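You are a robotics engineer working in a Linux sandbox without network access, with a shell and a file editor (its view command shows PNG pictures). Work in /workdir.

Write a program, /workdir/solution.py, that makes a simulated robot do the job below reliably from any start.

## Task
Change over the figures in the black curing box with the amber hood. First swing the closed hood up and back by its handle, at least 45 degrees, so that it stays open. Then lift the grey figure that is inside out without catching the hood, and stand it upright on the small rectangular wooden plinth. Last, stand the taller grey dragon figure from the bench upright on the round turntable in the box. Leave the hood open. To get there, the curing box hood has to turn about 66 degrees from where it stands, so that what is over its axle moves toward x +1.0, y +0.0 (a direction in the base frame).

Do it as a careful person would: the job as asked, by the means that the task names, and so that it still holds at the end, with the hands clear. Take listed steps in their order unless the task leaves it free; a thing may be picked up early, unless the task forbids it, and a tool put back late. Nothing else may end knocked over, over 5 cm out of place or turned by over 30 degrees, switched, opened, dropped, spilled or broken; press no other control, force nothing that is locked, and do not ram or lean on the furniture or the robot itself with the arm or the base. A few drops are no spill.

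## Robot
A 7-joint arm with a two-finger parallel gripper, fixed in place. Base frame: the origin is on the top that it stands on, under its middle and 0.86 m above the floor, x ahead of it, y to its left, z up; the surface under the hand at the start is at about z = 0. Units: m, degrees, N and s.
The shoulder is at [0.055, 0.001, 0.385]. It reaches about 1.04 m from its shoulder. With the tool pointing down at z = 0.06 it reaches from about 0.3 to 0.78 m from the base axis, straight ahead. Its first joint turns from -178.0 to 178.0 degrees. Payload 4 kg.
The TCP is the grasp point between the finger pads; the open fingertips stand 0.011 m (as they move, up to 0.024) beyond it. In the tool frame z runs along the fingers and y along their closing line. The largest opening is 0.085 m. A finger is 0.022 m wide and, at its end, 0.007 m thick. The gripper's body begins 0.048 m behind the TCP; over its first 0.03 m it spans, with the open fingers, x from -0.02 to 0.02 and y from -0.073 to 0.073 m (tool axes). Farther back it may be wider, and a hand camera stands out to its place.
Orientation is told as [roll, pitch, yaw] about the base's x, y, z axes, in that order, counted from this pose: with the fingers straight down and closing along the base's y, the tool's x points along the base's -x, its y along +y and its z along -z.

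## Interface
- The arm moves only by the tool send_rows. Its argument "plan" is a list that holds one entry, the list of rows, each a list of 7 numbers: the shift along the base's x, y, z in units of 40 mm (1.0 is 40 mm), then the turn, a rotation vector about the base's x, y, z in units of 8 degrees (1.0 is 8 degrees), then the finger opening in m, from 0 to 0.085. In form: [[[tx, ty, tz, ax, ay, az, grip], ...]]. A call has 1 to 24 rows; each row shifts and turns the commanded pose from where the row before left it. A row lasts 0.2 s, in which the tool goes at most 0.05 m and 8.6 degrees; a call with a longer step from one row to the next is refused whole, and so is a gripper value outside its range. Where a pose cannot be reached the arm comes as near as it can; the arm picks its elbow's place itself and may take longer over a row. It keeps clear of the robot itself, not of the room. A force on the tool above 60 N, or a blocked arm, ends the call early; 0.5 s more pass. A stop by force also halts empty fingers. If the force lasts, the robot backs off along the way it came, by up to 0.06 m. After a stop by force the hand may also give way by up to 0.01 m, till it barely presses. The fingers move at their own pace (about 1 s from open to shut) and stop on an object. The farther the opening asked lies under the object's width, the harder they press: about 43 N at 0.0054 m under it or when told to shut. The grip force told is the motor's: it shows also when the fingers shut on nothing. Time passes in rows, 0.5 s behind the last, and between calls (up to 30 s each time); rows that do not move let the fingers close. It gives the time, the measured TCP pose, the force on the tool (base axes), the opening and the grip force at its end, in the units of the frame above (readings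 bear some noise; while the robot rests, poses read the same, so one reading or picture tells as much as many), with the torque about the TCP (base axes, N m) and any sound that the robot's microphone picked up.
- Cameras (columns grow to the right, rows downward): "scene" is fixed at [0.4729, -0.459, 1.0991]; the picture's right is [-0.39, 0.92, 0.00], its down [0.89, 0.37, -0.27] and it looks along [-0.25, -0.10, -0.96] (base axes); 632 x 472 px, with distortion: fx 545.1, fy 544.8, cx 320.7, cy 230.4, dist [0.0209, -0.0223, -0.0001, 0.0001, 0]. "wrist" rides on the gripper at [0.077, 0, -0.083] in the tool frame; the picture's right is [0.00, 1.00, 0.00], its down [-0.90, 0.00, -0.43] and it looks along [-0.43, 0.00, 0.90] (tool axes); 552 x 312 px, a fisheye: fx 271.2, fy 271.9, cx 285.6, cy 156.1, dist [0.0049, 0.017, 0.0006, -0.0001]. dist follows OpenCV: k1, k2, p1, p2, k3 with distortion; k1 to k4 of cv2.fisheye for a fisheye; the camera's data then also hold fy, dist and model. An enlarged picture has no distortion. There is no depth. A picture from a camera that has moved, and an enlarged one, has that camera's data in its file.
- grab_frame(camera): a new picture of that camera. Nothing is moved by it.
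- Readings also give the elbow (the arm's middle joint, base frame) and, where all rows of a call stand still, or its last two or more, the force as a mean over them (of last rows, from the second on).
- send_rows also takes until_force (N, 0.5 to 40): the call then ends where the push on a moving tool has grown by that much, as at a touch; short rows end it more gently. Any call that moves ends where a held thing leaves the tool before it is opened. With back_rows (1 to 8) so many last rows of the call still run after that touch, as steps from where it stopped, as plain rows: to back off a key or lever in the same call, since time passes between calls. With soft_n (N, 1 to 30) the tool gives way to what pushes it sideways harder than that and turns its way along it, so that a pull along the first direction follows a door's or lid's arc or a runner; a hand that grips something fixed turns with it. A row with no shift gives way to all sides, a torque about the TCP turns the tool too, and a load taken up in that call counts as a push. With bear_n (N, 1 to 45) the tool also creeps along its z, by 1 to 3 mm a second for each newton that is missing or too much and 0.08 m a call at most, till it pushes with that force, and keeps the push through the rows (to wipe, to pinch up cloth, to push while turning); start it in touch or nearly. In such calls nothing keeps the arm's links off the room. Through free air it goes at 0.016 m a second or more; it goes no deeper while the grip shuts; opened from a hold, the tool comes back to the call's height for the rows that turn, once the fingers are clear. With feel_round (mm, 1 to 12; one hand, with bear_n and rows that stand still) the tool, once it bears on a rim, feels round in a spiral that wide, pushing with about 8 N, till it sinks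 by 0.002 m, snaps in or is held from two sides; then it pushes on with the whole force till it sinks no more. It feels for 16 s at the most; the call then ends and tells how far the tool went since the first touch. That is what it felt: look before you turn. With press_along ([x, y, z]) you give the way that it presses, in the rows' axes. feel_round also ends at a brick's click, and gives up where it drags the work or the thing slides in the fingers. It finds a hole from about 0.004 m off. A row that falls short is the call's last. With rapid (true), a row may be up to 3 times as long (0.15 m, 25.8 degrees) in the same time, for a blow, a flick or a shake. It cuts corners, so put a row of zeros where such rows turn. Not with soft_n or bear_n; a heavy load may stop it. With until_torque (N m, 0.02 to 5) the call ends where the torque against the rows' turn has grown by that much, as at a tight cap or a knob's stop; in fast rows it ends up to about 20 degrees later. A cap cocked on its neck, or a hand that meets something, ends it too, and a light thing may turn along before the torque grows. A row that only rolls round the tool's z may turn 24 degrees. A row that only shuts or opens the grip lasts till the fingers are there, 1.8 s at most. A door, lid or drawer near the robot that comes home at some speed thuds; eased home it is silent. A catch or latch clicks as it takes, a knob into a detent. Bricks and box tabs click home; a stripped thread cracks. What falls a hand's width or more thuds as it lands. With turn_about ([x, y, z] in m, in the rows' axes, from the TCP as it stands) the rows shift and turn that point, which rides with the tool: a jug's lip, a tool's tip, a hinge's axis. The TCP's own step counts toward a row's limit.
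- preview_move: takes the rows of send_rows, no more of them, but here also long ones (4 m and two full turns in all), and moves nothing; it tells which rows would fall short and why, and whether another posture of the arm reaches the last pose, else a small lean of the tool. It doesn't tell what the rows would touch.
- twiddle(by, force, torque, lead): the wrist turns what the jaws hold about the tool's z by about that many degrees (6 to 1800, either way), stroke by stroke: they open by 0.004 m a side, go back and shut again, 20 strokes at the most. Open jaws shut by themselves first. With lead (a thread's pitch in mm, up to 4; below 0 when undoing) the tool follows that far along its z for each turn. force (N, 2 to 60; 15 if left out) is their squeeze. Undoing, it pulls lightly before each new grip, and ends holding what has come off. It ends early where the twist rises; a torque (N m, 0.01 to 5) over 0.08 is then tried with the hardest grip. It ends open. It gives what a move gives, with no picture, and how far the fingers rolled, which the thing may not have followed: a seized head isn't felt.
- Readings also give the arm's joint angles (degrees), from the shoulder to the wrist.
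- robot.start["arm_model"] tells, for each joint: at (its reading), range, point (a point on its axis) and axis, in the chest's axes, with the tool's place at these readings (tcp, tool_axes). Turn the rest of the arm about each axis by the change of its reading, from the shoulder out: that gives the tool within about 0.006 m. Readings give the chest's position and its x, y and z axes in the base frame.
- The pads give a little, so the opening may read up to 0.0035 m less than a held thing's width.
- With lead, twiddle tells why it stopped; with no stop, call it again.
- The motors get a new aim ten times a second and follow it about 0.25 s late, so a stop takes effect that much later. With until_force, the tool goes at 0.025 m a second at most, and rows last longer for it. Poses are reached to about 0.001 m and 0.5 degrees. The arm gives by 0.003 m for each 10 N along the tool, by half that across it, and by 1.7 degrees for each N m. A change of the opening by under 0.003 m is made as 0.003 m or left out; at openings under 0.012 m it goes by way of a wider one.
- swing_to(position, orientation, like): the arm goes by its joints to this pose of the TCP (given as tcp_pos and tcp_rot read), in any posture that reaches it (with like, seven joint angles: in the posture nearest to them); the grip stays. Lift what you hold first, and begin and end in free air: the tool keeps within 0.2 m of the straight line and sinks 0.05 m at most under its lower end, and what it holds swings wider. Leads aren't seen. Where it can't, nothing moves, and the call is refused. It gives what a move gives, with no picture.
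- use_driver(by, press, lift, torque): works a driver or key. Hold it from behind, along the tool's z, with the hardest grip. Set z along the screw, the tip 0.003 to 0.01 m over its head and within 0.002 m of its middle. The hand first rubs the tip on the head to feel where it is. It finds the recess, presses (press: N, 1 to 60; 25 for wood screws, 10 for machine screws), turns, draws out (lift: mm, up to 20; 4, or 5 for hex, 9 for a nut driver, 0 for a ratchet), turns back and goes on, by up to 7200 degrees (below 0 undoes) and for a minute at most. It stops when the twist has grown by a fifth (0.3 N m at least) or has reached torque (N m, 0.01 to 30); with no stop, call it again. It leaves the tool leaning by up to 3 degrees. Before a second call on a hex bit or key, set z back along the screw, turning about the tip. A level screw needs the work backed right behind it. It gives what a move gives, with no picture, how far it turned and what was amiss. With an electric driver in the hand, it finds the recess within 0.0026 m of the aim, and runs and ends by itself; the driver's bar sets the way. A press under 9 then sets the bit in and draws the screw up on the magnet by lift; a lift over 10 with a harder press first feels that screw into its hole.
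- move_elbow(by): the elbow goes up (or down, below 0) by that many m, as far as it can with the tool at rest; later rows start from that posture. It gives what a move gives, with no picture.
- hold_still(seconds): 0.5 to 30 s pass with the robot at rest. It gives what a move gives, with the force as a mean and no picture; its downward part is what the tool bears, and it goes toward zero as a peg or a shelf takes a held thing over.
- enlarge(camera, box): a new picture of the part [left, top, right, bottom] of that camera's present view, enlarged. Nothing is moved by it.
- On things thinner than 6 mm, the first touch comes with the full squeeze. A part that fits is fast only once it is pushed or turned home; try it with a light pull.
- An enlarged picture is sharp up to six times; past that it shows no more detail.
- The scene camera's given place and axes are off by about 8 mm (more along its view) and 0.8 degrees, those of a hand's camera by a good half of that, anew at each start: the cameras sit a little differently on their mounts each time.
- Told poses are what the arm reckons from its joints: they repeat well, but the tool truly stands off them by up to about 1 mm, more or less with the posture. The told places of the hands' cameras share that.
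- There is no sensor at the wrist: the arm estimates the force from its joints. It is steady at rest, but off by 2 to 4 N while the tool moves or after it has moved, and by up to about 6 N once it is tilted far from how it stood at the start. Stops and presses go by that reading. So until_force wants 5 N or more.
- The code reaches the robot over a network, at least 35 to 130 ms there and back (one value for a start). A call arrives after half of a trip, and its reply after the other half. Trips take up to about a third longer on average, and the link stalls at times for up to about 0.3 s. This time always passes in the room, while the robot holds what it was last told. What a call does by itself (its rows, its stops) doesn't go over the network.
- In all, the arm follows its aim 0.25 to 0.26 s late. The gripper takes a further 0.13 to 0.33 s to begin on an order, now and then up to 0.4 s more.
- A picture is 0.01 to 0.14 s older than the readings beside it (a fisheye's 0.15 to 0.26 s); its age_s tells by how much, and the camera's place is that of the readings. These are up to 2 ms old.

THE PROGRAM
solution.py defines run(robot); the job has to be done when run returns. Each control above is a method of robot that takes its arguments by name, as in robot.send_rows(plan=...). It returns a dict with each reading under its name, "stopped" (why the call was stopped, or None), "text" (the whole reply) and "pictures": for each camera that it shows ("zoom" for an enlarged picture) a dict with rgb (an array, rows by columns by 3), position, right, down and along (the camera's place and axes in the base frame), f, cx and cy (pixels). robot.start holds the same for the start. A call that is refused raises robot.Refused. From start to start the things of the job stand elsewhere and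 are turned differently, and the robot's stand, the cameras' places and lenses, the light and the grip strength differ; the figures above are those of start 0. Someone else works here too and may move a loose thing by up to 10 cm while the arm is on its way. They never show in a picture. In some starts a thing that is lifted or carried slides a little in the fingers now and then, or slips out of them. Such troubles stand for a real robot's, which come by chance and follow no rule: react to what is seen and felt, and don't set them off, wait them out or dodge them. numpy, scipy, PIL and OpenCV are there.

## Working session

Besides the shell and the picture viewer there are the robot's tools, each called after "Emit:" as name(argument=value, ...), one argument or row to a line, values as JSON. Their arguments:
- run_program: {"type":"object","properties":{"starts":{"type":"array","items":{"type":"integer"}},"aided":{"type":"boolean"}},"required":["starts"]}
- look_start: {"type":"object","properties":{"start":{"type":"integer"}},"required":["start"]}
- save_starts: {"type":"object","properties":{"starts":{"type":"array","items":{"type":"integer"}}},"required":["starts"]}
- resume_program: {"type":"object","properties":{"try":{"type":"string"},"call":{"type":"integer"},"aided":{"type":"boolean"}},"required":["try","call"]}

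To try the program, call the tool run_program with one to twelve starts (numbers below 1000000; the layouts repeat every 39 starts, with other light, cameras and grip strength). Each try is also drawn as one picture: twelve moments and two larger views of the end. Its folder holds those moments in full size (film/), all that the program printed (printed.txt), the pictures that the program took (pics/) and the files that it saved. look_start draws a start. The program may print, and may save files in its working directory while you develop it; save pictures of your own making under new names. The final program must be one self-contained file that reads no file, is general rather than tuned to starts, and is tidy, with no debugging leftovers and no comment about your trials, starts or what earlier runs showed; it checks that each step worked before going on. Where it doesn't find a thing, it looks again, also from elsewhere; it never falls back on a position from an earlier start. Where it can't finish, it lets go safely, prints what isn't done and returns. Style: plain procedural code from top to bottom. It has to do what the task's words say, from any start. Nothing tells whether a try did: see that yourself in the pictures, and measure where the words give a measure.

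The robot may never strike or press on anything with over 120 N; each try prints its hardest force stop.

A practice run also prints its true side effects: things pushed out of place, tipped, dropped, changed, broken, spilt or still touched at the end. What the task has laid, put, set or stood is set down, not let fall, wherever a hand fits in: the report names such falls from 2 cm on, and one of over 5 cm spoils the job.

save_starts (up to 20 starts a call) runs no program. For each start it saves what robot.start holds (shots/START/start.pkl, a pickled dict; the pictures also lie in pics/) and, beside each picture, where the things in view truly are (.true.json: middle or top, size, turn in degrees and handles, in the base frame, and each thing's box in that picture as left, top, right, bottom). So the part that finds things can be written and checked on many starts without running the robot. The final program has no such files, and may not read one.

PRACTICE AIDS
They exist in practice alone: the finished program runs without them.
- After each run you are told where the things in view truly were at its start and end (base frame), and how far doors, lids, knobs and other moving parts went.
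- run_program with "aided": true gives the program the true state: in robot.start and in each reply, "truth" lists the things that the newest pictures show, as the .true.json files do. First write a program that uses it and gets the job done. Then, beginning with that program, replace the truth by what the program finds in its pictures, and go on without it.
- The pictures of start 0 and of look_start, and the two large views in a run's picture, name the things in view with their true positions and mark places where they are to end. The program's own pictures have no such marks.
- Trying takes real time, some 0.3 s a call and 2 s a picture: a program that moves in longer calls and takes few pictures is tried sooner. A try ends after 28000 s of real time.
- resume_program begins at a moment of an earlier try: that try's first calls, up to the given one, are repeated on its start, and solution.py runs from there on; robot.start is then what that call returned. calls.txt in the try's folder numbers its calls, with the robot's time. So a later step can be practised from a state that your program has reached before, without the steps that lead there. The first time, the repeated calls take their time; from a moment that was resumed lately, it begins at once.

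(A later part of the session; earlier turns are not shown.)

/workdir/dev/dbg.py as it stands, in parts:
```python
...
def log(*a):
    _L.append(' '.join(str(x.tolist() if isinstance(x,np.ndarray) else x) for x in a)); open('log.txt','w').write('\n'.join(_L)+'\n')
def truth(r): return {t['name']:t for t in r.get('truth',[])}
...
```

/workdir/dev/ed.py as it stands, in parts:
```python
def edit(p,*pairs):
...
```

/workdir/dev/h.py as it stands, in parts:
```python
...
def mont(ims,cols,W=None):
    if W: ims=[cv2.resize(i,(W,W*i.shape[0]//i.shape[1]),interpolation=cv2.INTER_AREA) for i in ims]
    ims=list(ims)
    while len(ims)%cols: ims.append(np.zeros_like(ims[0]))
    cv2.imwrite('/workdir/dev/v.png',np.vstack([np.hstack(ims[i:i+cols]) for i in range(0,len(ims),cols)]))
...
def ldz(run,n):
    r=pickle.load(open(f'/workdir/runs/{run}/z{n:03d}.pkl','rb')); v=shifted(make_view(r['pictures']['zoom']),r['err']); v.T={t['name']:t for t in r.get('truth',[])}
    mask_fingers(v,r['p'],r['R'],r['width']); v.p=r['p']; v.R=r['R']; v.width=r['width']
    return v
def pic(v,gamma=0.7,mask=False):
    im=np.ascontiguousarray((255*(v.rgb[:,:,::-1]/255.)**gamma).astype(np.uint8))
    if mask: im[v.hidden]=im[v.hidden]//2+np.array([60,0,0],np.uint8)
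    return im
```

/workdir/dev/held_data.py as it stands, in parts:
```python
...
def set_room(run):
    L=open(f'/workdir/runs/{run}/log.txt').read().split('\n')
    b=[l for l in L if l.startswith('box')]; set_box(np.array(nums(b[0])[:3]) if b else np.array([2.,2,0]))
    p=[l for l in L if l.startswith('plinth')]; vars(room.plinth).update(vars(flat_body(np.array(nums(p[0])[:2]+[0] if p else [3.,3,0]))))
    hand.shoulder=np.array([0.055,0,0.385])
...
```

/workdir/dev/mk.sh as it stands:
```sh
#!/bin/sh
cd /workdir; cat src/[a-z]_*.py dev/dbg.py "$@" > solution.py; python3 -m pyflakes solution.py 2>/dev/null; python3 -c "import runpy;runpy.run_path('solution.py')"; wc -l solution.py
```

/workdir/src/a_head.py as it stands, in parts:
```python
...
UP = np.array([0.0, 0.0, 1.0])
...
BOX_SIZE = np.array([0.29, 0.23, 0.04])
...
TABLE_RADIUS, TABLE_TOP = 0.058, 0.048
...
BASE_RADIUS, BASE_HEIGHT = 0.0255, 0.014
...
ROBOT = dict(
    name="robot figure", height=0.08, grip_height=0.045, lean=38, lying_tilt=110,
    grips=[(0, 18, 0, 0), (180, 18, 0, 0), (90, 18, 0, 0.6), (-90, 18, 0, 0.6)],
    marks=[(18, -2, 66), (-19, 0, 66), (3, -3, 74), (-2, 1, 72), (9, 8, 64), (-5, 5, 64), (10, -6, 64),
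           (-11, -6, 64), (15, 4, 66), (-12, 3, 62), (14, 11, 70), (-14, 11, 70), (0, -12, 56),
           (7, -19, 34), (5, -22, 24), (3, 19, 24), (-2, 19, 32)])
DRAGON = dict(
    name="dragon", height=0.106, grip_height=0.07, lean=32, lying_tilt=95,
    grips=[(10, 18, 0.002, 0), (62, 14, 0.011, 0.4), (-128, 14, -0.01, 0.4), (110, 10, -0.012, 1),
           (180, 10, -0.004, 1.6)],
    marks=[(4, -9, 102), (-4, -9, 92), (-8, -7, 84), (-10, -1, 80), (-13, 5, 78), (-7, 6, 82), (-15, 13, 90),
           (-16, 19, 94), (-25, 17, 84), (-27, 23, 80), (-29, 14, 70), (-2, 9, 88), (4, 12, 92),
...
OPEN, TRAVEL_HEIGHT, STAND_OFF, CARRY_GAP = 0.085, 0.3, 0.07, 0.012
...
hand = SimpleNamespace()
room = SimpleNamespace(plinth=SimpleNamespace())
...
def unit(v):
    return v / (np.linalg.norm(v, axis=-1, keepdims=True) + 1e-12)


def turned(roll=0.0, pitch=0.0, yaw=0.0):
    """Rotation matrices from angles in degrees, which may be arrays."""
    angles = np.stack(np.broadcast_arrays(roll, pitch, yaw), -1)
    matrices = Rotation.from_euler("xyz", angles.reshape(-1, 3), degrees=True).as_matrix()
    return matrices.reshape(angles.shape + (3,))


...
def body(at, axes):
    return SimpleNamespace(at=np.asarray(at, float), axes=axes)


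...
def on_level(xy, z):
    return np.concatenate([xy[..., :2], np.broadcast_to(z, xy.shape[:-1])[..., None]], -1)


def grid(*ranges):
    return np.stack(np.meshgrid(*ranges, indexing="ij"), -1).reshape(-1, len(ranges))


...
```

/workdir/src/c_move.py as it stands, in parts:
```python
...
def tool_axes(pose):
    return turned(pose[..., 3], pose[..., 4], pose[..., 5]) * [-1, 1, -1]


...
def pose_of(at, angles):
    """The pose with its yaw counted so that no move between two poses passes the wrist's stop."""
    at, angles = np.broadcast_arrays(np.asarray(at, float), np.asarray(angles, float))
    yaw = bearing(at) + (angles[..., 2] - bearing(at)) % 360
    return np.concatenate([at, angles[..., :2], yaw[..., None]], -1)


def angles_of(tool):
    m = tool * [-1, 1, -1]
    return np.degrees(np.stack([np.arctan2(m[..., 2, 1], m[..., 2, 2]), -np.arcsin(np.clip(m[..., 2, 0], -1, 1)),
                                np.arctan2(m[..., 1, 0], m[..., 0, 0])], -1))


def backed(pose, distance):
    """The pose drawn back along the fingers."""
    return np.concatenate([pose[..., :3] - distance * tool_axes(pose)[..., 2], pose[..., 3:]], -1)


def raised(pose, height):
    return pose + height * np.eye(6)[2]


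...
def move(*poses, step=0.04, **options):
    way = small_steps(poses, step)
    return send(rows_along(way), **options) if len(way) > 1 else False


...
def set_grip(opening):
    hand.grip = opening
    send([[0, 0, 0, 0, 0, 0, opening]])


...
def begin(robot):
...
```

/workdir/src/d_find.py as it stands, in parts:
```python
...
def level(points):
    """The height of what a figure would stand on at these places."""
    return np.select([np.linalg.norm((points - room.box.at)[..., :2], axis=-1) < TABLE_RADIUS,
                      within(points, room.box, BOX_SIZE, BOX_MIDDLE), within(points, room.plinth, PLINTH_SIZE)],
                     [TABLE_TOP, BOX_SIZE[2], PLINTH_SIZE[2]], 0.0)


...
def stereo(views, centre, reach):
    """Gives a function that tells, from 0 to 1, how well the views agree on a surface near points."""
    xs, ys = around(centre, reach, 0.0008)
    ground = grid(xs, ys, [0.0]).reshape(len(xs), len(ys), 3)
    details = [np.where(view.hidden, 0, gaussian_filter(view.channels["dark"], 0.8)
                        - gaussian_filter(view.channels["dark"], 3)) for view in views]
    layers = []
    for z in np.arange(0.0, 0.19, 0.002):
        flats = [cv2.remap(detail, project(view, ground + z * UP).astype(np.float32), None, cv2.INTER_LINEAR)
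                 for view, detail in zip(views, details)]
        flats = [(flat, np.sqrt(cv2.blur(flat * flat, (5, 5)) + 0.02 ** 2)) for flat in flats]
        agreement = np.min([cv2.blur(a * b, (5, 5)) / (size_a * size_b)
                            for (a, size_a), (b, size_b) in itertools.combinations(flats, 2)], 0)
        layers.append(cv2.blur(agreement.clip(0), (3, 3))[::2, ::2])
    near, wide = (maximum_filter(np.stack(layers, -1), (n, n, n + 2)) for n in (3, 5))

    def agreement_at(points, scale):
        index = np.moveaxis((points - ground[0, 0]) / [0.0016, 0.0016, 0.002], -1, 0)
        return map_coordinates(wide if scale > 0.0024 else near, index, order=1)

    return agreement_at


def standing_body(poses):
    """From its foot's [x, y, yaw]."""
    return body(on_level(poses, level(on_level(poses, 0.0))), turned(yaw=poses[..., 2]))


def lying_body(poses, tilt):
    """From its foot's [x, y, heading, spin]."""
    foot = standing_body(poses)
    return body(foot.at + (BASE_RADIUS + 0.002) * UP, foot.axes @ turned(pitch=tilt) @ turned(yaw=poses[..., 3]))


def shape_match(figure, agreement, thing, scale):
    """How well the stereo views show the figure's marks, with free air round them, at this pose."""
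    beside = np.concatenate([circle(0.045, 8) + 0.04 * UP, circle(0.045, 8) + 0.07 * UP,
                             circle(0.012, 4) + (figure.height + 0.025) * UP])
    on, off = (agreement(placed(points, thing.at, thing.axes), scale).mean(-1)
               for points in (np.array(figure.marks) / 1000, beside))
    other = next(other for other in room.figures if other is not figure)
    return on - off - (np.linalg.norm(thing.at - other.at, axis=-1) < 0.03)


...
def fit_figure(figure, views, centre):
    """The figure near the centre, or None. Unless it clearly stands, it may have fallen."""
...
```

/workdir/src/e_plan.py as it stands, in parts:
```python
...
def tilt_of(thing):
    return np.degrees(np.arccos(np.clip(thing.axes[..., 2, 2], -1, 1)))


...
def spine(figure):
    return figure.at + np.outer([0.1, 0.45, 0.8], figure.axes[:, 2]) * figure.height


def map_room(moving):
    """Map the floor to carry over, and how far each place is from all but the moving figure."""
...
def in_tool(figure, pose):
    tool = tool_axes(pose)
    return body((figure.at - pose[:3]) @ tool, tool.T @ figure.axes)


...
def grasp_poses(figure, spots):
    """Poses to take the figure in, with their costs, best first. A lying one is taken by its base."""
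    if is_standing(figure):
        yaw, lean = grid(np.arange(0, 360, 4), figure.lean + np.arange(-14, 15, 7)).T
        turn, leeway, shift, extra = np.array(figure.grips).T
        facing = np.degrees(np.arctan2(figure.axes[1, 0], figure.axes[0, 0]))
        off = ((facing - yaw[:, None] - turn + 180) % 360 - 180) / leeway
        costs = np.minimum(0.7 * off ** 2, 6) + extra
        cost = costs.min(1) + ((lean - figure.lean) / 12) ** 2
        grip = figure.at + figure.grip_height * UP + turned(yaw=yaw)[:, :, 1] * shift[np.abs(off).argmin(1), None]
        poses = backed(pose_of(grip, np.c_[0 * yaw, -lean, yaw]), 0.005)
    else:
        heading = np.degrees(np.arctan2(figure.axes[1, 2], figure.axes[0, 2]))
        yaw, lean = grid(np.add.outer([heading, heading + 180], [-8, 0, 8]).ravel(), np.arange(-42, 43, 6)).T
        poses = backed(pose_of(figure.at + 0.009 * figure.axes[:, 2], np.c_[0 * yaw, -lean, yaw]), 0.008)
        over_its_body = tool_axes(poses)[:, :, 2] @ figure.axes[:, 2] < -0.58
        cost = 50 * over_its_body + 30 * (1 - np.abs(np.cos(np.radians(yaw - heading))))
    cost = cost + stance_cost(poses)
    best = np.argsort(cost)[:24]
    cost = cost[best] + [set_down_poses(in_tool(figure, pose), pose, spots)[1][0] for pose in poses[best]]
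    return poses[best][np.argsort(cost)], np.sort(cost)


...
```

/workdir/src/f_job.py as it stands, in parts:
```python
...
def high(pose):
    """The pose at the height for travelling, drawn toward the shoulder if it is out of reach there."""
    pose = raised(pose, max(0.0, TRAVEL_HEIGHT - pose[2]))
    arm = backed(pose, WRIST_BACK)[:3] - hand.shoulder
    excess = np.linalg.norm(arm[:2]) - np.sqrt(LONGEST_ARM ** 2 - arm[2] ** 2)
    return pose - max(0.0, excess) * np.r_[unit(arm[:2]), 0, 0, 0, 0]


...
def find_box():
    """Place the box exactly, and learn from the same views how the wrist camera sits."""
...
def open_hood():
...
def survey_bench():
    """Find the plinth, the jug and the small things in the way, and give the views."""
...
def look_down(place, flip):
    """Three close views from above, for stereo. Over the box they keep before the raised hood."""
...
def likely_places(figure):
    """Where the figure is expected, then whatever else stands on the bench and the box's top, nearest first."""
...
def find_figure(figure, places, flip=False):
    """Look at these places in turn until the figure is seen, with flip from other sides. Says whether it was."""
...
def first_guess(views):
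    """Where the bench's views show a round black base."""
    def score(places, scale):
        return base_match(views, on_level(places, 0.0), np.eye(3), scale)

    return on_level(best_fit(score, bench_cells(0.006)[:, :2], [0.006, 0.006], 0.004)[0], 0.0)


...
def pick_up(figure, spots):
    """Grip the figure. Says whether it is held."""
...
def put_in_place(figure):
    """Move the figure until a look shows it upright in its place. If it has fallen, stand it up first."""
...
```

```bash
cd /workdir; for r in runs/034_*; do echo == $r; awk '/^LIE/{p=1} p' $r/log.txt | grep "^LIE\|^fit\|^lying\|^grasp\|DONE\|ERR\|^closed" | sed "s/{'name': '[a-z ]*', 'centre'://; s/'size': [^]]*], //; s/'foot_top_z.*//; s/raw //; s/ casting//; s/ figure//; s/\([^0-9]\)0\./\1./g; s/,//g" | cut -c1-100 | head -16; done
```

```text
== runs/034_start13
LIE dragon 54 [.412 -.626 .096]  [.39 -.615 .098] 'yaw': -118.0 'tilt': 14 
LIE dragon 57 [.39 -.615 .098]  [.39 -.615 .098] 'yaw': -118.0 'tilt': 14 
fit dragon [.398 -.618 108.45] .28 .8
lying dragon [.318 -.648 .0 267.0] .4 .61
fit dragon [.398 -.62 342.3] .3 .55
lying dragon [.326 -.667 1.05 222.9] .41 .35
fit dragon [.399 -.618 3.45] .15 .58
lying dragon [.506 -.521 271.5 37.5] .4 .18
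fit dragon [.4 -.618 99.0] .34 .68
lying dragon [.312 -.621 274.95 231.0] .5 .23
fit dragon [.398 -.618 21.0] .3 .7
lying dragon [.317 -.645 -3.0 305.4] .34 .41
fit dragon [.398 -.618 4.8] .11 .54
lying dragon [.496 -.517 274.5 386.4] .44 .22
fit dragon [.399 -.618 90.0] .26 .68
lying dragon [.403 -.656 208.95 164.1] .53 .16
== runs/034_start16
LIE dragon 68 [.455 -.693 .096]  [.458 -.712 .101] 'yaw': 60.0 'tilt': 0 
LIE dragon 71 [.458 -.712 .101]  [.458 -.712 .101] 'yaw': 60.0 'tilt': 0 
fit dragon [.457 -.712 64.5] .61 1.01
lying dragon [.531 -.771 163.95 210.0] .37 .27
grasp [.447 -.72 .122 .0 -32.0 -40.0] rel 104 [1.32 1.34] [1.32]
closed .0376 34.5
fit dragon [.468 -.685 91.2] .56 .98
lying dragon [.533 -.669 184.2 331.5] .26 .25
DRAGON DONE
== runs/034_start34
LIE robot 23 [.413 -.636 .084]  [.416 -.638 .085] 'yaw': -158.0 'tilt': 0 
LIE robot 26 [.416 -.638 .085]  [.416 -.638 .085] 'yaw': -158.0 'tilt': 0 
fit robot [.416 -.637 199.5] .78 1.19
grasp [.413 -.638 .097 .0 -38.0 8.0] rel -168 [1.85 2.01] [1.85]
closed .0159 26.6
fit robot [.049 -.57 188.55] .68 1.26
ROBOT DONE
fit dragon [.13 -.686 285.0] .73 1.31
grasp [.14 -.692 .074 .0 -32.0 224.0] rel 61 [2.39 2.41] [2.39]
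closed .0489 27.0
fit dragon [.465 -.64 71.55] .58 1.0
lying dragon [.479 -.712 -9.75 265.5] .56 .2
fit dragon [.464 -.64 64.8] .63 1.03
lying dragon [.48 -.711 -10.5 261.0] .53 .21
grasp [.462 -.629 .122 .0 -32.0 .0] rel 65 [.43 .48] [.43]
closed .0491 26.3
== runs/034_start36
LIE dragon 59 [.385 -.625 .096]  [.264 -.632 .039] 'yaw': 6.0 'tilt': 127 
LIE dragon 62 [.264 -.632 .039]  [.264 -.632 .039] 'yaw': 6.0 'tilt': 127 
fit dragon [.337 -.692 298.8] .2 .38
lying dragon [.302 -.59 284.7 188.1] .44 .23
fit dragon [.279 -.617 285.0] .37 .55
lying dragon [.305 -.611 206.55 228.0] .17 .44
fit dragon [.313 -.693 267.45] .2 .47
lying dragon [.276 -.637 300.0 84.6] .46 .27
fit dragon [.337 -.691 316.95] .26 .47
lying dragon [.321 -.66 1.05 282.0] .31 .53
fit dragon [.294 -.615 186.0] .1 .51
lying dragon [.333 -.643 177.75 221.4] .4 .34
fit dragon [.313 -.693 295.05] .28 .54
lying dragon [.328 -.657 .0 207.0] .38 .35
ERR the dragon was not found
== runs/034_start5
LIE robot 23 [.394 -.638 .084]  [.421 -.502 .039] 'yaw': -144.0 'tilt': 0 
LIE robot 26 [.421 -.502 .039]  [.421 -.502 .039] 'yaw': -144.0 'tilt': 0 
fit robot [.333 -.643 197.25] .21 .39
lying robot [.316 -.69 260.55 273.0] .73 .19
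fit robot [.409 -.513 230.7] .73 .71
lying robot [.309 -.625 276.3 60.0] .73 .24
fit robot [.31 -.694 179.25] .19 .45
lying robot [.427 -.749 87.75 326.4] .6 .18
fit robot [.331 -.644 199.5] .3 .44
lying robot [.31 -.689 253.5 303.0] .66 .16
fit robot [.411 -.511 52.8] .66 .64
lying robot [.307 -.626 280.5 90.0] .74 .24
fit robot [.309 -.693 7.5] .26 .51
lying robot [.438 -.752 87.0 307.5] .56 .17
ERR the robot was not found
== runs/034_start9
LIE robot 23 [.406 -.679 .084]  [.393 -.701 .082] 'yaw': 18.0 'tilt': 16 
LIE robot 26 [.393 -.701 .082]  [.393 -.701 .082] 'yaw': 18.0 'tilt': 16 
fit robot [.406 -.699 165.45] .59 1.01
lying robot [.4 -.689 304.5 339.0] .69 .24
grasp [.403 -.698 .089 .0 -38.0 -12.0] rel 177 [1.79 2.01] [1.79]
closed .0169 35.7
fit robot [-.009 -.524 352.8] .74 1.28
ROBOT DONE
fit dragon [.253 -.59 157.5] .75 1.33
grasp [.249 -.593 .074 .0 -32.0 -24.0] rel -178 [2.56 2.61] [2.56]
closed .0403 28.2
fit dragon [.473 -.69 111.0] .54 .99
lying dragon [.476 -.766 -9.0 270.9] .59 .17
fit dragon [.473 -.69 111.0] .51 .98
lying dragon [.477 -.766 355.05 276.0] .55 .18
grasp [.468 -.701 .122 .0 -39.0 -12.0] rel 123 [3.03 3.38] [3.03]
```

```bash
cd /workdir; grep -h "^LIE" runs/034_start{9,34}/log.txt | cut -c1-150 | tail -n +3 | grep dragon; cat > dev/t1.py <<'E'
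exec(open('/workdir/dev/h.py').read())
mont([pic(ldz('034_start'+r,n),0.6) for r,n in (('13',54),('13',58),('36',60),('36',62),('5',26),('9',24))],3,400)
E
python3 dev/t1.py; cat dev/held_data.py | head -30; cat dev/lie.py
```

```text
LIE raw dragon casting 66 [0.407, -0.678, 0.096] {'name': 'raw dragon casting', 'centre': [0.4, -0.647, 0.098], 'size': [0.059, 0.052, 0.106], 'yaw': 
LIE raw dragon casting 69 [0.4, -0.647, 0.098] {'name': 'raw dragon casting', 'centre': [0.4, -0.647, 0.098], 'size': [0.059, 0.052, 0.106], 'yaw': 12
LIE raw dragon casting 70 [0.455, -0.624, 0.096] {'name': 'raw dragon casting', 'centre': [0.471, -0.637, 0.101], 'size': [0.059, 0.052, 0.106], 'yaw'
LIE raw dragon casting 73 [0.471, -0.637, 0.101] {'name': 'raw dragon casting', 'centre': [0.471, -0.637, 0.101], 'size': [0.059, 0.052, 0.106], 'yaw'
from h import *
import re
def nums(l): return [float(x) for x in re.findall(r'-?\d+\.\d+',l)]
def cases(pats=('016*','019*'),old=True):
    out=[]
    for run in (['017_start3']+[f'018_start{s}' for s in (22,34,10,13,16,11)])*old:
        for l in open(f'/workdir/runs/{run}/log.txt'):
            m=re.match(r'EXP (\S+) (\S+) .* z (\d+) ',l)
            if m:
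                n=int(m[3]); h=float(m[2])
                if h<0.065: continue
                ns=[n+1]+([n+2] if 'shake [0.0, 0.0, 0.0, 0.0, 0.0, 0.0]' not in l else [])
                out.append((run,n,ns,'raw dragon casting',h,None))
    for run in sorted(sum([glob.glob('/workdir/runs/'+p) for p in pats],[])):
        L=open(run+'/log.txt').read().split('\n'); run=run.split('/')[-1]
        for i,l in enumerate(L):
            if l.startswith('pregrip'):
                n=int(L[i-1].split()[0][1:]); name='raw dragon casting' if 'dragon' in l else 'raw robot casting'
                v=nums(l); ns=[]
                for j in range(i+1,len(L)):
                    if L[j].startswith('    z') and L[j+1].startswith('at '): ns.append(int(L[j].split()[0][1:]))
                    elif L[j].startswith('    z'): break
                out.append((run,n,ns,name,(0.078 if run<'017' else 0.07) if 'dragon' in l else 0.045,body(v[:3],np.reshape(v[3:],(3,3)))))
    return out
def set_room(run):
    L=open(f'/workdir/runs/{run}/log.txt').read().split('\n')
    b=[l for l in L if l.startswith('box')]; set_box(np.array(nums(b[0])[:3]) if b else np.array([2.,2,0]))
    p=[l for l in L if l.startswith('plinth')]; vars(room.plinth).update(vars(flat_body(np.array(nums(p[0])[:2]+[0] if p else [3.,3,0]))))
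    hand.shoulder=np.array([0.055,0,0.385])
def load(c):
from held_data import *
def lying():
    out=[]
    for run in sorted(glob.glob('/workdir/runs/021*')):
        run=run.split('/')[-1]
        for l in open(f'/workdir/runs/{run}/log.txt'):
            m=re.match(r'LIE (raw \w+ casting) (\d+) (\[.*?\]) (.*)',l)
            if m:
                t=eval(m[4])
                if t['tilt']>80: out.append((run,m[1],int(m[2]),np.array(eval(m[3])),t))
    return out
if __name__=='__main__':
    ims=[]
    for run,name,n,c,t in lying()[::2]:
        set_room(run); V=[ldz(run,n+k) for k in range(3)]; print(run,name,n,t['tilt'],t['foot_top_z'],[np.linalg.norm((v.at-c)[:2]).round(3) for v in V])
        v=V[1]; u=project(v,np.array(t['centre'])).astype(int); im=cv2.getRectSubPix(pic(v),(220,220),tuple(map(float,u))); ims.append(cv2.resize(im,(440,440),interpolation=cv2.INTER_CUBIC))
    mont(ims,4)
```

View /workdir/dev/v.png

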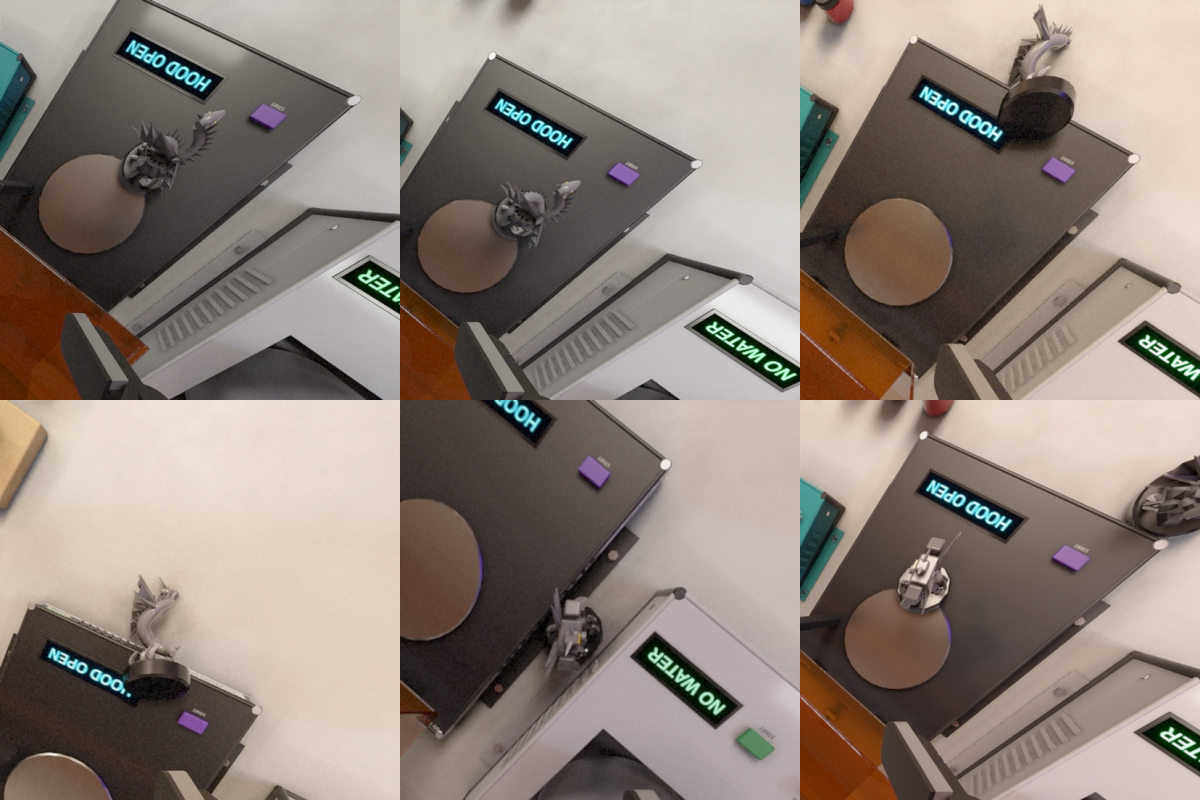

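```bash
cd /workdir; cp -r src /tmp/src_v1; cp -r src dev/src_v1; cat > /tmp/e.py <<'E'
import sys; sys.path.insert(0,'/workdir/dev')
from ed import edit
edit('d_find.py',
(('def standing_body(poses):','def shape_match('),'''def standing_body(poses):
    """From its foot's [x, y, yaw]. With its base partly on the turntable, it leans outward."""
    foot = on_level(poses, level(on_level(poses, 0.0)))
    outward = on_level(foot - room.box.at, 0.0)
    beyond = np.linalg.norm(outward, axis=-1, keepdims=True) - TABLE_RADIUS
    lean = ((beyond > 0) & (beyond < BASE_RADIUS)) * (TABLE_TOP - BOX_SIZE[2]) / (BASE_RADIUS + np.abs(beyond))
    tipping = Rotation.from_rotvec(lean * np.cross(UP, unit(outward))).as_matrix()
    return body(foot + BASE_RADIUS * lean * UP, tipping @ turned(yaw=poses[..., 2]))


def lying_body(poses, tilt):
    """From its foot's [x, y, heading, spin]."""
    foot = on_level(poses, level(on_level(poses, 0.0)) + BASE_RADIUS + 0.002)
    return body(foot, turned(pitch=tilt, yaw=poses[..., 2]) @ turned(yaw=poses[..., 3]))


'''),
('''        layers.append(cv2.blur(agreement.clip(0), (3, 3))[::2, ::2])''','''        layers.append(cv2.blur(agreement.clip(0) * (z > floor + 0.006), (3, 3))[::2, ::2])'''),
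('''    layers = []
''','''    floor, layers = level(ground), []
'''),
('''how well the views agree on a surface near points."""''','''how well the views agree on something raised near points."""'''))
edit('e_plan.py',
(('        yaw, lean = grid(np.arange(0, 360, 4)','    else:\n        heading'),'''        turn, lean = grid(np.arange(0, 360, 4), figure.lean + np.arange(-14, 15, 7)).T
        best_turn, leeway, shift, extra = np.array(figure.grips).T
        off = ((turn[:, None] - best_turn + 180) % 360 - 180) / leeway
        cost = (np.minimum(0.7 * off ** 2, 6) + extra).min(1) + ((lean - figure.lean) / 12) ** 2
        tools = figure.axes @ turned(pitch=-lean, yaw=-turn) * [-1, 1, -1]
        grip = figure.at + figure.grip_height * figure.axes[:, 2] + tools[:, :, 1] * shift[np.abs(off).argmin(1), None]
        poses = backed(pose_of(grip, angles_of(tools)), 0.005)
'''))
E
cat dev/ed.py; python3 /tmp/e.py; diff dev/src_v1/d_find.py src/d_find.py | head -60; diff dev/src_v1/e_plan.py src/e_plan.py
```

```text
def edit(p,*pairs):
    p='/workdir/src/'+p; s=open(p).read()
    for a,b in pairs:
        if isinstance(a,tuple):
            i=s.index(a[0]); j=s.index(a[1],i) if a[1] else len(s); s=s[:i]+b+s[j:]
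        else:
            assert s.count(a)==1,(p,a,s.count(a)); s=s.replace(a,b)
    open(p,'w').write(s)
141c141
<     """Gives a function that tells, from 0 to 1, how well the views agree on a surface near points."""
---
>     """Gives a function that tells, from 0 to 1, how well the views agree on something raised near points."""
146c146
<     layers = []
---
>     floor, layers = level(ground), []
153c153
<         layers.append(cv2.blur(agreement.clip(0), (3, 3))[::2, ::2])
---
>         layers.append(cv2.blur(agreement.clip(0) * (z > floor + 0.006), (3, 3))[::2, ::2])
164,165c164,170
<     """From its foot's [x, y, yaw]."""
<     return body(on_level(poses, level(on_level(poses, 0.0))), turned(yaw=poses[..., 2]))
---
>     """From its foot's [x, y, yaw]. With its base partly on the turntable, it leans outward."""
>     foot = on_level(poses, level(on_level(poses, 0.0)))
>     outward = on_level(foot - room.box.at, 0.0)
>     beyond = np.linalg.norm(outward, axis=-1, keepdims=True) - TABLE_RADIUS
>     lean = ((beyond > 0) & (beyond < BASE_RADIUS)) * (TABLE_TOP - BOX_SIZE[2]) / (BASE_RADIUS + np.abs(beyond))
>     tipping = Rotation.from_rotvec(lean * np.cross(UP, unit(outward))).as_matrix()
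>     return body(foot + BASE_RADIUS * lean * UP, tipping @ turned(yaw=poses[..., 2]))
170,171c175,176
<     foot = standing_body(poses)
<     return body(foot.at + (BASE_RADIUS + 0.002) * UP, foot.axes @ turned(pitch=tilt) @ turned(yaw=poses[..., 3]))
---
>     foot = on_level(poses, level(on_level(poses, 0.0)) + BASE_RADIUS + 0.002)
>     return body(foot, turned(pitch=tilt, yaw=poses[..., 2]) @ turned(yaw=poses[..., 3]))
131,138c131,137
<         yaw, lean = grid(np.arange(0, 360, 4), figure.lean + np.arange(-14, 15, 7)).T
<         turn, leeway, shift, extra = np.array(figure.grips).T
<         facing = np.degrees(np.arctan2(figure.axes[1, 0], figure.axes[0, 0]))
<         off = ((facing - yaw[:, None] - turn + 180) % 360 - 180) / leeway
<         costs = np.minimum(0.7 * off ** 2, 6) + extra
<         cost = costs.min(1) + ((lean - figure.lean) / 12) ** 2
<         grip = figure.at + figure.grip_height * UP + turned(yaw=yaw)[:, :, 1] * shift[np.abs(off).argmin(1), None]
<         poses = backed(pose_of(grip, np.c_[0 * yaw, -lean, yaw]), 0.005)
---
>         turn, lean = grid(np.arange(0, 360, 4), figure.lean + np.arange(-14, 15, 7)).T
>         best_turn, leeway, shift, extra = np.array(figure.grips).T
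>         off = ((turn[:, None] - best_turn + 180) % 360 - 180) / leeway
>         cost = (np.minimum(0.7 * off ** 2, 6) + extra).min(1) + ((lean - figure.lean) / 12) ** 2
>         tools = figure.axes @ turned(pitch=-lean, yaw=-turn) * [-1, 1, -1]
>         grip = figure.at + figure.grip_height * figure.axes[:, 2] + tools[:, :, 1] * shift[np.abs(off).argmin(1), None]
>         poses = backed(pose_of(grip, angles_of(tools)), 0.005)
```

```bash
cd /workdir; sed -i 's/floor, layers = level(ground), \[\]/floor, layers = maximum_filter(level(ground), 11), []/' src/d_find.py
cat > dev/t40.py <<'E'
from lie import *
import sys,h
L=[]; h.log=lambda *a:L.append(a)
def mk(F):
    f=SimpleNamespace(**F); room.figures=[f,body(np.r_[9,9,9.],None)]; return f
def lies(pat):
    for run in sorted(glob.glob('/workdir/runs/'+pat)):
        run=run.split('/')[-1]
        for l in open(f'/workdir/runs/{run}/log.txt'):
            m=re.match(r'LIE (raw \w+ casting) (\d+) (\[.*?\]) (.*)',l)
            if m and m[4]!='None': yield run,m[1],int(m[2]),np.array(eval(m[3])),eval(m[4])
if __name__=='__main__':
  k=int(sys.argv[2])
  for run,name,n,c,t in list(lies(sys.argv[1]))[k::2]:
    if t['centre'][2]>0.2: continue
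    set_room(run); V=[ldz(run,n+j) for j in range(3)]; F=DRAGON if 'dragon' in name else ROBOT; L.clear()
    b=fit_figure(mk(F),V,c)
    print(run[9:],name[4],n,'tilt',t['tilt'],' '.join(f'{l[0][0]}{l[-2]},{l[-1]}' for l in L),'->',b and (round(tilt_of(b)),mm(b.at+b.axes[:,2]*(0.053 if F is DRAGON else 0.0365)-t['centre']).round().tolist()),flush=True)
E
cd dev; for k in 0 1; do (python3 t40.py '034*' $k; python3 t40.py '021*' $k) > /tmp/o$k 2>&1 & done; wait; sort /tmp/o0 /tmp/o1
```

```text
10 d 44 tilt 0 f0.0,0.11 l-0.01,0.29 -> None
10 d 47 tilt 0 f-0.0,0.41 l-0.01,0.5 -> None
10 r 27 tilt 111 f0.33000001311302185,0.65 l0.37,0.55 -> (110, [-2.0, -0.0, -2.0])
10 r 30 tilt 111 f0.33000001311302185,0.64 l0.37,0.61 -> (110, [-1.0, -0.0, -2.0])
11 d 46 tilt 93 f0.14000000059604645,0.42 l0.54,0.59 -> (95, [1.0, -1.0, -1.0])
11 d 49 tilt 93 f0.11999999731779099,0.4 l0.59,0.58 -> (95, [0.0, -0.0, -1.0])
11 r 26 tilt 107 f0.6100000143051147,1.09 l0.41,0.59 -> (110, [0.0, 0.0, -3.0])
11 r 29 tilt 107 f0.4099999964237213,0.95 l0.31,0.54 -> None
13 d 43 tilt 97 f0.0,0.22 l0.03,0.75 -> None
13 d 46 tilt 97 f0.14000000059604645,0.45 l0.67,0.56 -> (95, [-1.0, -2.0, 2.0])
13 d 54 tilt 14 f0.5400000214576721,1.03 l0.34,0.56 -> (95, [-20.0, -32.0, -35.0])
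13 d 57 tilt 14 f0.550000011920929,0.99 l0.31,0.4 -> (13, [-0.0, -0.0, -1.0])
13 r 26 tilt 111 f0.4000000059604645,0.74 l0.42,0.51 -> (110, [-2.0, -0.0, -2.0])
13 r 29 tilt 111 f0.4000000059604645,0.76 l0.36,0.56 -> (110, [-2.0, 0.0, -2.0])
16 d 68 tilt 0 f0.6299999952316284,1.02 l0.39,0.27 -> (0, [-1.0, 1.0, -0.0])
16 d 71 tilt 0 f0.5299999713897705,0.9 l0.45,0.18 -> (0, [-1.0, -0.0, 0.0])
16 r 27 tilt 0 f0.8100000023841858,1.39 -> (0, [-4.0, 5.0, 0.0])
16 r 30 tilt 0 f0.7599999904632568,1.37 -> (0, [-3.0, 1.0, 0.0])
22 d 86 tilt 94 f0.14000000059604645,0.38 l0.58,0.61 -> (95, [-2.0, 4.0, -0.0])
22 d 89 tilt 94 f0.18000000715255737,0.43 l0.52,0.54 -> (95, [1.0, 2.0, -0.0])
22 r 27 tilt 0 f0.800000011920929,1.32 -> (0, [-1.0, 1.0, 0.0])
22 r 30 tilt 0 f0.7699999809265137,1.35 -> (0, [-1.0, 2.0, 0.0])
34 d 45 tilt 97 f0.12999999523162842,0.42 l0.65,0.66 -> (95, [1.0, -1.0, 2.0])
34 d 48 tilt 97 f0.14000000059604645,0.43 l0.67,0.67 -> (95, [0.0, -0.0, 2.0])
34 d 70 tilt 0 f0.5600000023841858,0.98 l0.44,0.2 -> (0, [-1.0, 1.0, 0.0])
34 d 73 tilt 0 f0.5299999713897705,0.94 l0.52,0.14 -> (0, [-0.0, 2.0, 0.0])
34 r 23 tilt 0 f0.7699999809265137,1.17 -> (0, [-0.0, 1.0, -0.0])
34 r 26 tilt 0 f0.7699999809265137,1.16 -> (0, [0.0, 1.0, -0.0])
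34 r 27 tilt 111 f0.3700000047683716,0.75 l0.48,0.55 -> (110, [-0.0, 1.0, -2.0])
34 r 30 tilt 111 f0.28999999165534973,0.74 l0.49,0.48 -> (110, [-0.0, -0.0, -2.0])
36 d 59 tilt 127 f0.27000001072883606,0.44 l-0.07,0.43 -> None
36 d 62 tilt 127 f0.46000000834465027,0.46 l0.27,0.39 -> None
5 r 23 tilt 0 f0.20999999344348907,0.39 l0.07,0.46 -> None
5 r 26 tilt 0 f0.7799999713897705,1.07 l0.4,0.2 -> (0, [-2.0, 2.0, -2.0])
9 d 66 tilt 16 f0.6399999856948853,0.98 l0.14,0.66 -> (14, [2.0, 0.0, -0.0])
9 d 69 tilt 16 f0.699999988079071,0.99 l0.28,0.43 -> (14, [3.0, -0.0, -0.0])
9 r 23 tilt 16 f0.7699999809265137,1.18 -> (14, [1.0, 1.0, -0.0])
9 r 26 tilt 16 f0.7300000190734863,1.14 l0.14,0.54 -> (15, [3.0, 2.0, -0.0])
```

```bash
cd /workdir; cat > dev/g4.py <<'E'

# ---- lay-down-on-box experiment
def true_of(name):
    return truth(hand.robot.grab_frame(camera='wrist')).get(name) or truth(hand.robot.grab_frame(camera='scene')).get(name)
def topple(figure,name,heading,spot):
    find_figure(figure,likely_places(figure)); map_room(figure)
    for _ in range(3):
        if pick_up(figure,room.box.at[None]): break
        find_figure(figure,likely_places(figure))
    held=in_tool(figure,hand.pose); g=hand.pose.copy()
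    e=pose_of(room.box.at+[*spot,0],[0,g[4]+70,heading]); m=e.copy(); m[4]=g[4]
    e[:3]-=tool_axes(e)@held.at; e[2]+=0.048+0.024+0.003; m[:2]=e[:2]; m[2]=g[2]+0.03
    m0=m.copy(); m0[5]=g[5]; m0[0]=min(m0[0],room.box.at[0]-0.05)
    move(raised(g,0.03),m0,m,raised(e,0.02),e,step=0.02); set_grip(OPEN); hand.load=None; figure.tried.clear(); figure.at=on_level(hand.pose[:3],0.048); figure.axes=np.eye(3)
    move(backed(hand.pose,0.07)); move(high(hand.pose))
    n=hand.robot.n; look_down(spine(figure)[1],False); t=true_of(name); log('LIE',name,n+1,spine(figure)[1].round(3),t)
    if t:
        c=np.array(t['centre'])
        for off,flip in (([0,0,0],True),([-0.03,0.02,0],False)):
            n=hand.robot.n; look_down(c+off,flip); log('LIE',name,n+1,(c+off).round(3),t)
def _run(robot):
    begin(robot); find_box(); open_hood(); views=survey_bench()
    rf = SimpleNamespace(**ROBOT, at=room.box.at, axes=np.eye(3), goal=room.plinth, tried=[])
    dragon = SimpleNamespace(**DRAGON, at=first_guess(views), axes=np.eye(3), goal=room.box, tried=[])
    room.figures=[rf,dragon]; find_figure(dragon,likely_places(dragon))
    plans={0.15:(0,0,(-0.135,-0.02)),0.25:(0,45,(-0.11,-0.06)),0.04:(1,0,(-0.15,-0.02)),0.08:(1,80,(-0.1,-0.07)),0.13:(0,90,(-0.06,-0.05))}
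    who,h,spot=plans[min(plans,key=lambda x:abs(x-dragon.at[0]))]
    if dragon.at[1]<-0.74 and who: h,spot=-25,(-0.14,0.01)
    try:
        if not who: return topple(rf,'raw robot casting',h,spot)
        put_in_place(rf); survey_bench(); put_in_place(dragon); topple(dragon,'raw dragon casting',h,spot)
    except RuntimeError as e: log('ERR',e)
E
dev/mk.sh dev/g4.py; cd dev; sed 's#/workdir/src/#/workdir/dev/src_v1/#' h.py > /tmp/h.py; for f in lie held_data t40; do cp $f.py /tmp/; done; cd /tmp; for k in 0 1; do python3 t40.py '021_start1[013]' $k > /tmp/o$k 2>&1 & done; wait; sort /tmp/o0 /tmp/o1 | sed 's/\(0\.[0-9][0-9]\)[0-9]*/\1/g'
```

```text
1291 solution.py
10 d 44 tilt 0 f0.0,0.11 l0.0,0.28 -> None
10 d 47 tilt 0 f-0.0,0.41 l0.01,0.49 -> None
10 r 27 tilt 111 f0.33,0.65 l0.45,0.55 -> (110, [-2.0, -0.0, -2.0])
10 r 30 tilt 111 f0.33,0.64 l0.45,0.6 -> (110, [-1.0, 0.0, -2.0])
11 d 46 tilt 93 f0.14,0.42 l0.71,0.58 -> (95, [1.0, -1.0, -1.0])
11 d 49 tilt 93 f0.12,0.4 l0.76,0.56 -> (95, [1.0, -0.0, -1.0])
11 r 26 tilt 107 f0.61,1.09 l0.45,0.61 -> (110, [0.0, -0.0, -3.0])
11 r 29 tilt 107 f0.40,0.95 l0.41,0.54 -> (110, [0.0, -0.0, -3.0])
13 d 43 tilt 97 f0.0,0.22 l-0.01,0.77 -> None
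13 d 46 tilt 97 f0.14,0.45 l0.69,0.56 -> (95, [-1.0, -2.0, 2.0])
13 r 26 tilt 111 f0.40,0.74 l0.51,0.52 -> (110, [-2.0, 0.0, -2.0])
13 r 29 tilt 111 f0.40,0.76 l0.48,0.56 -> (110, [-2.0, -0.0, -2.0])
```

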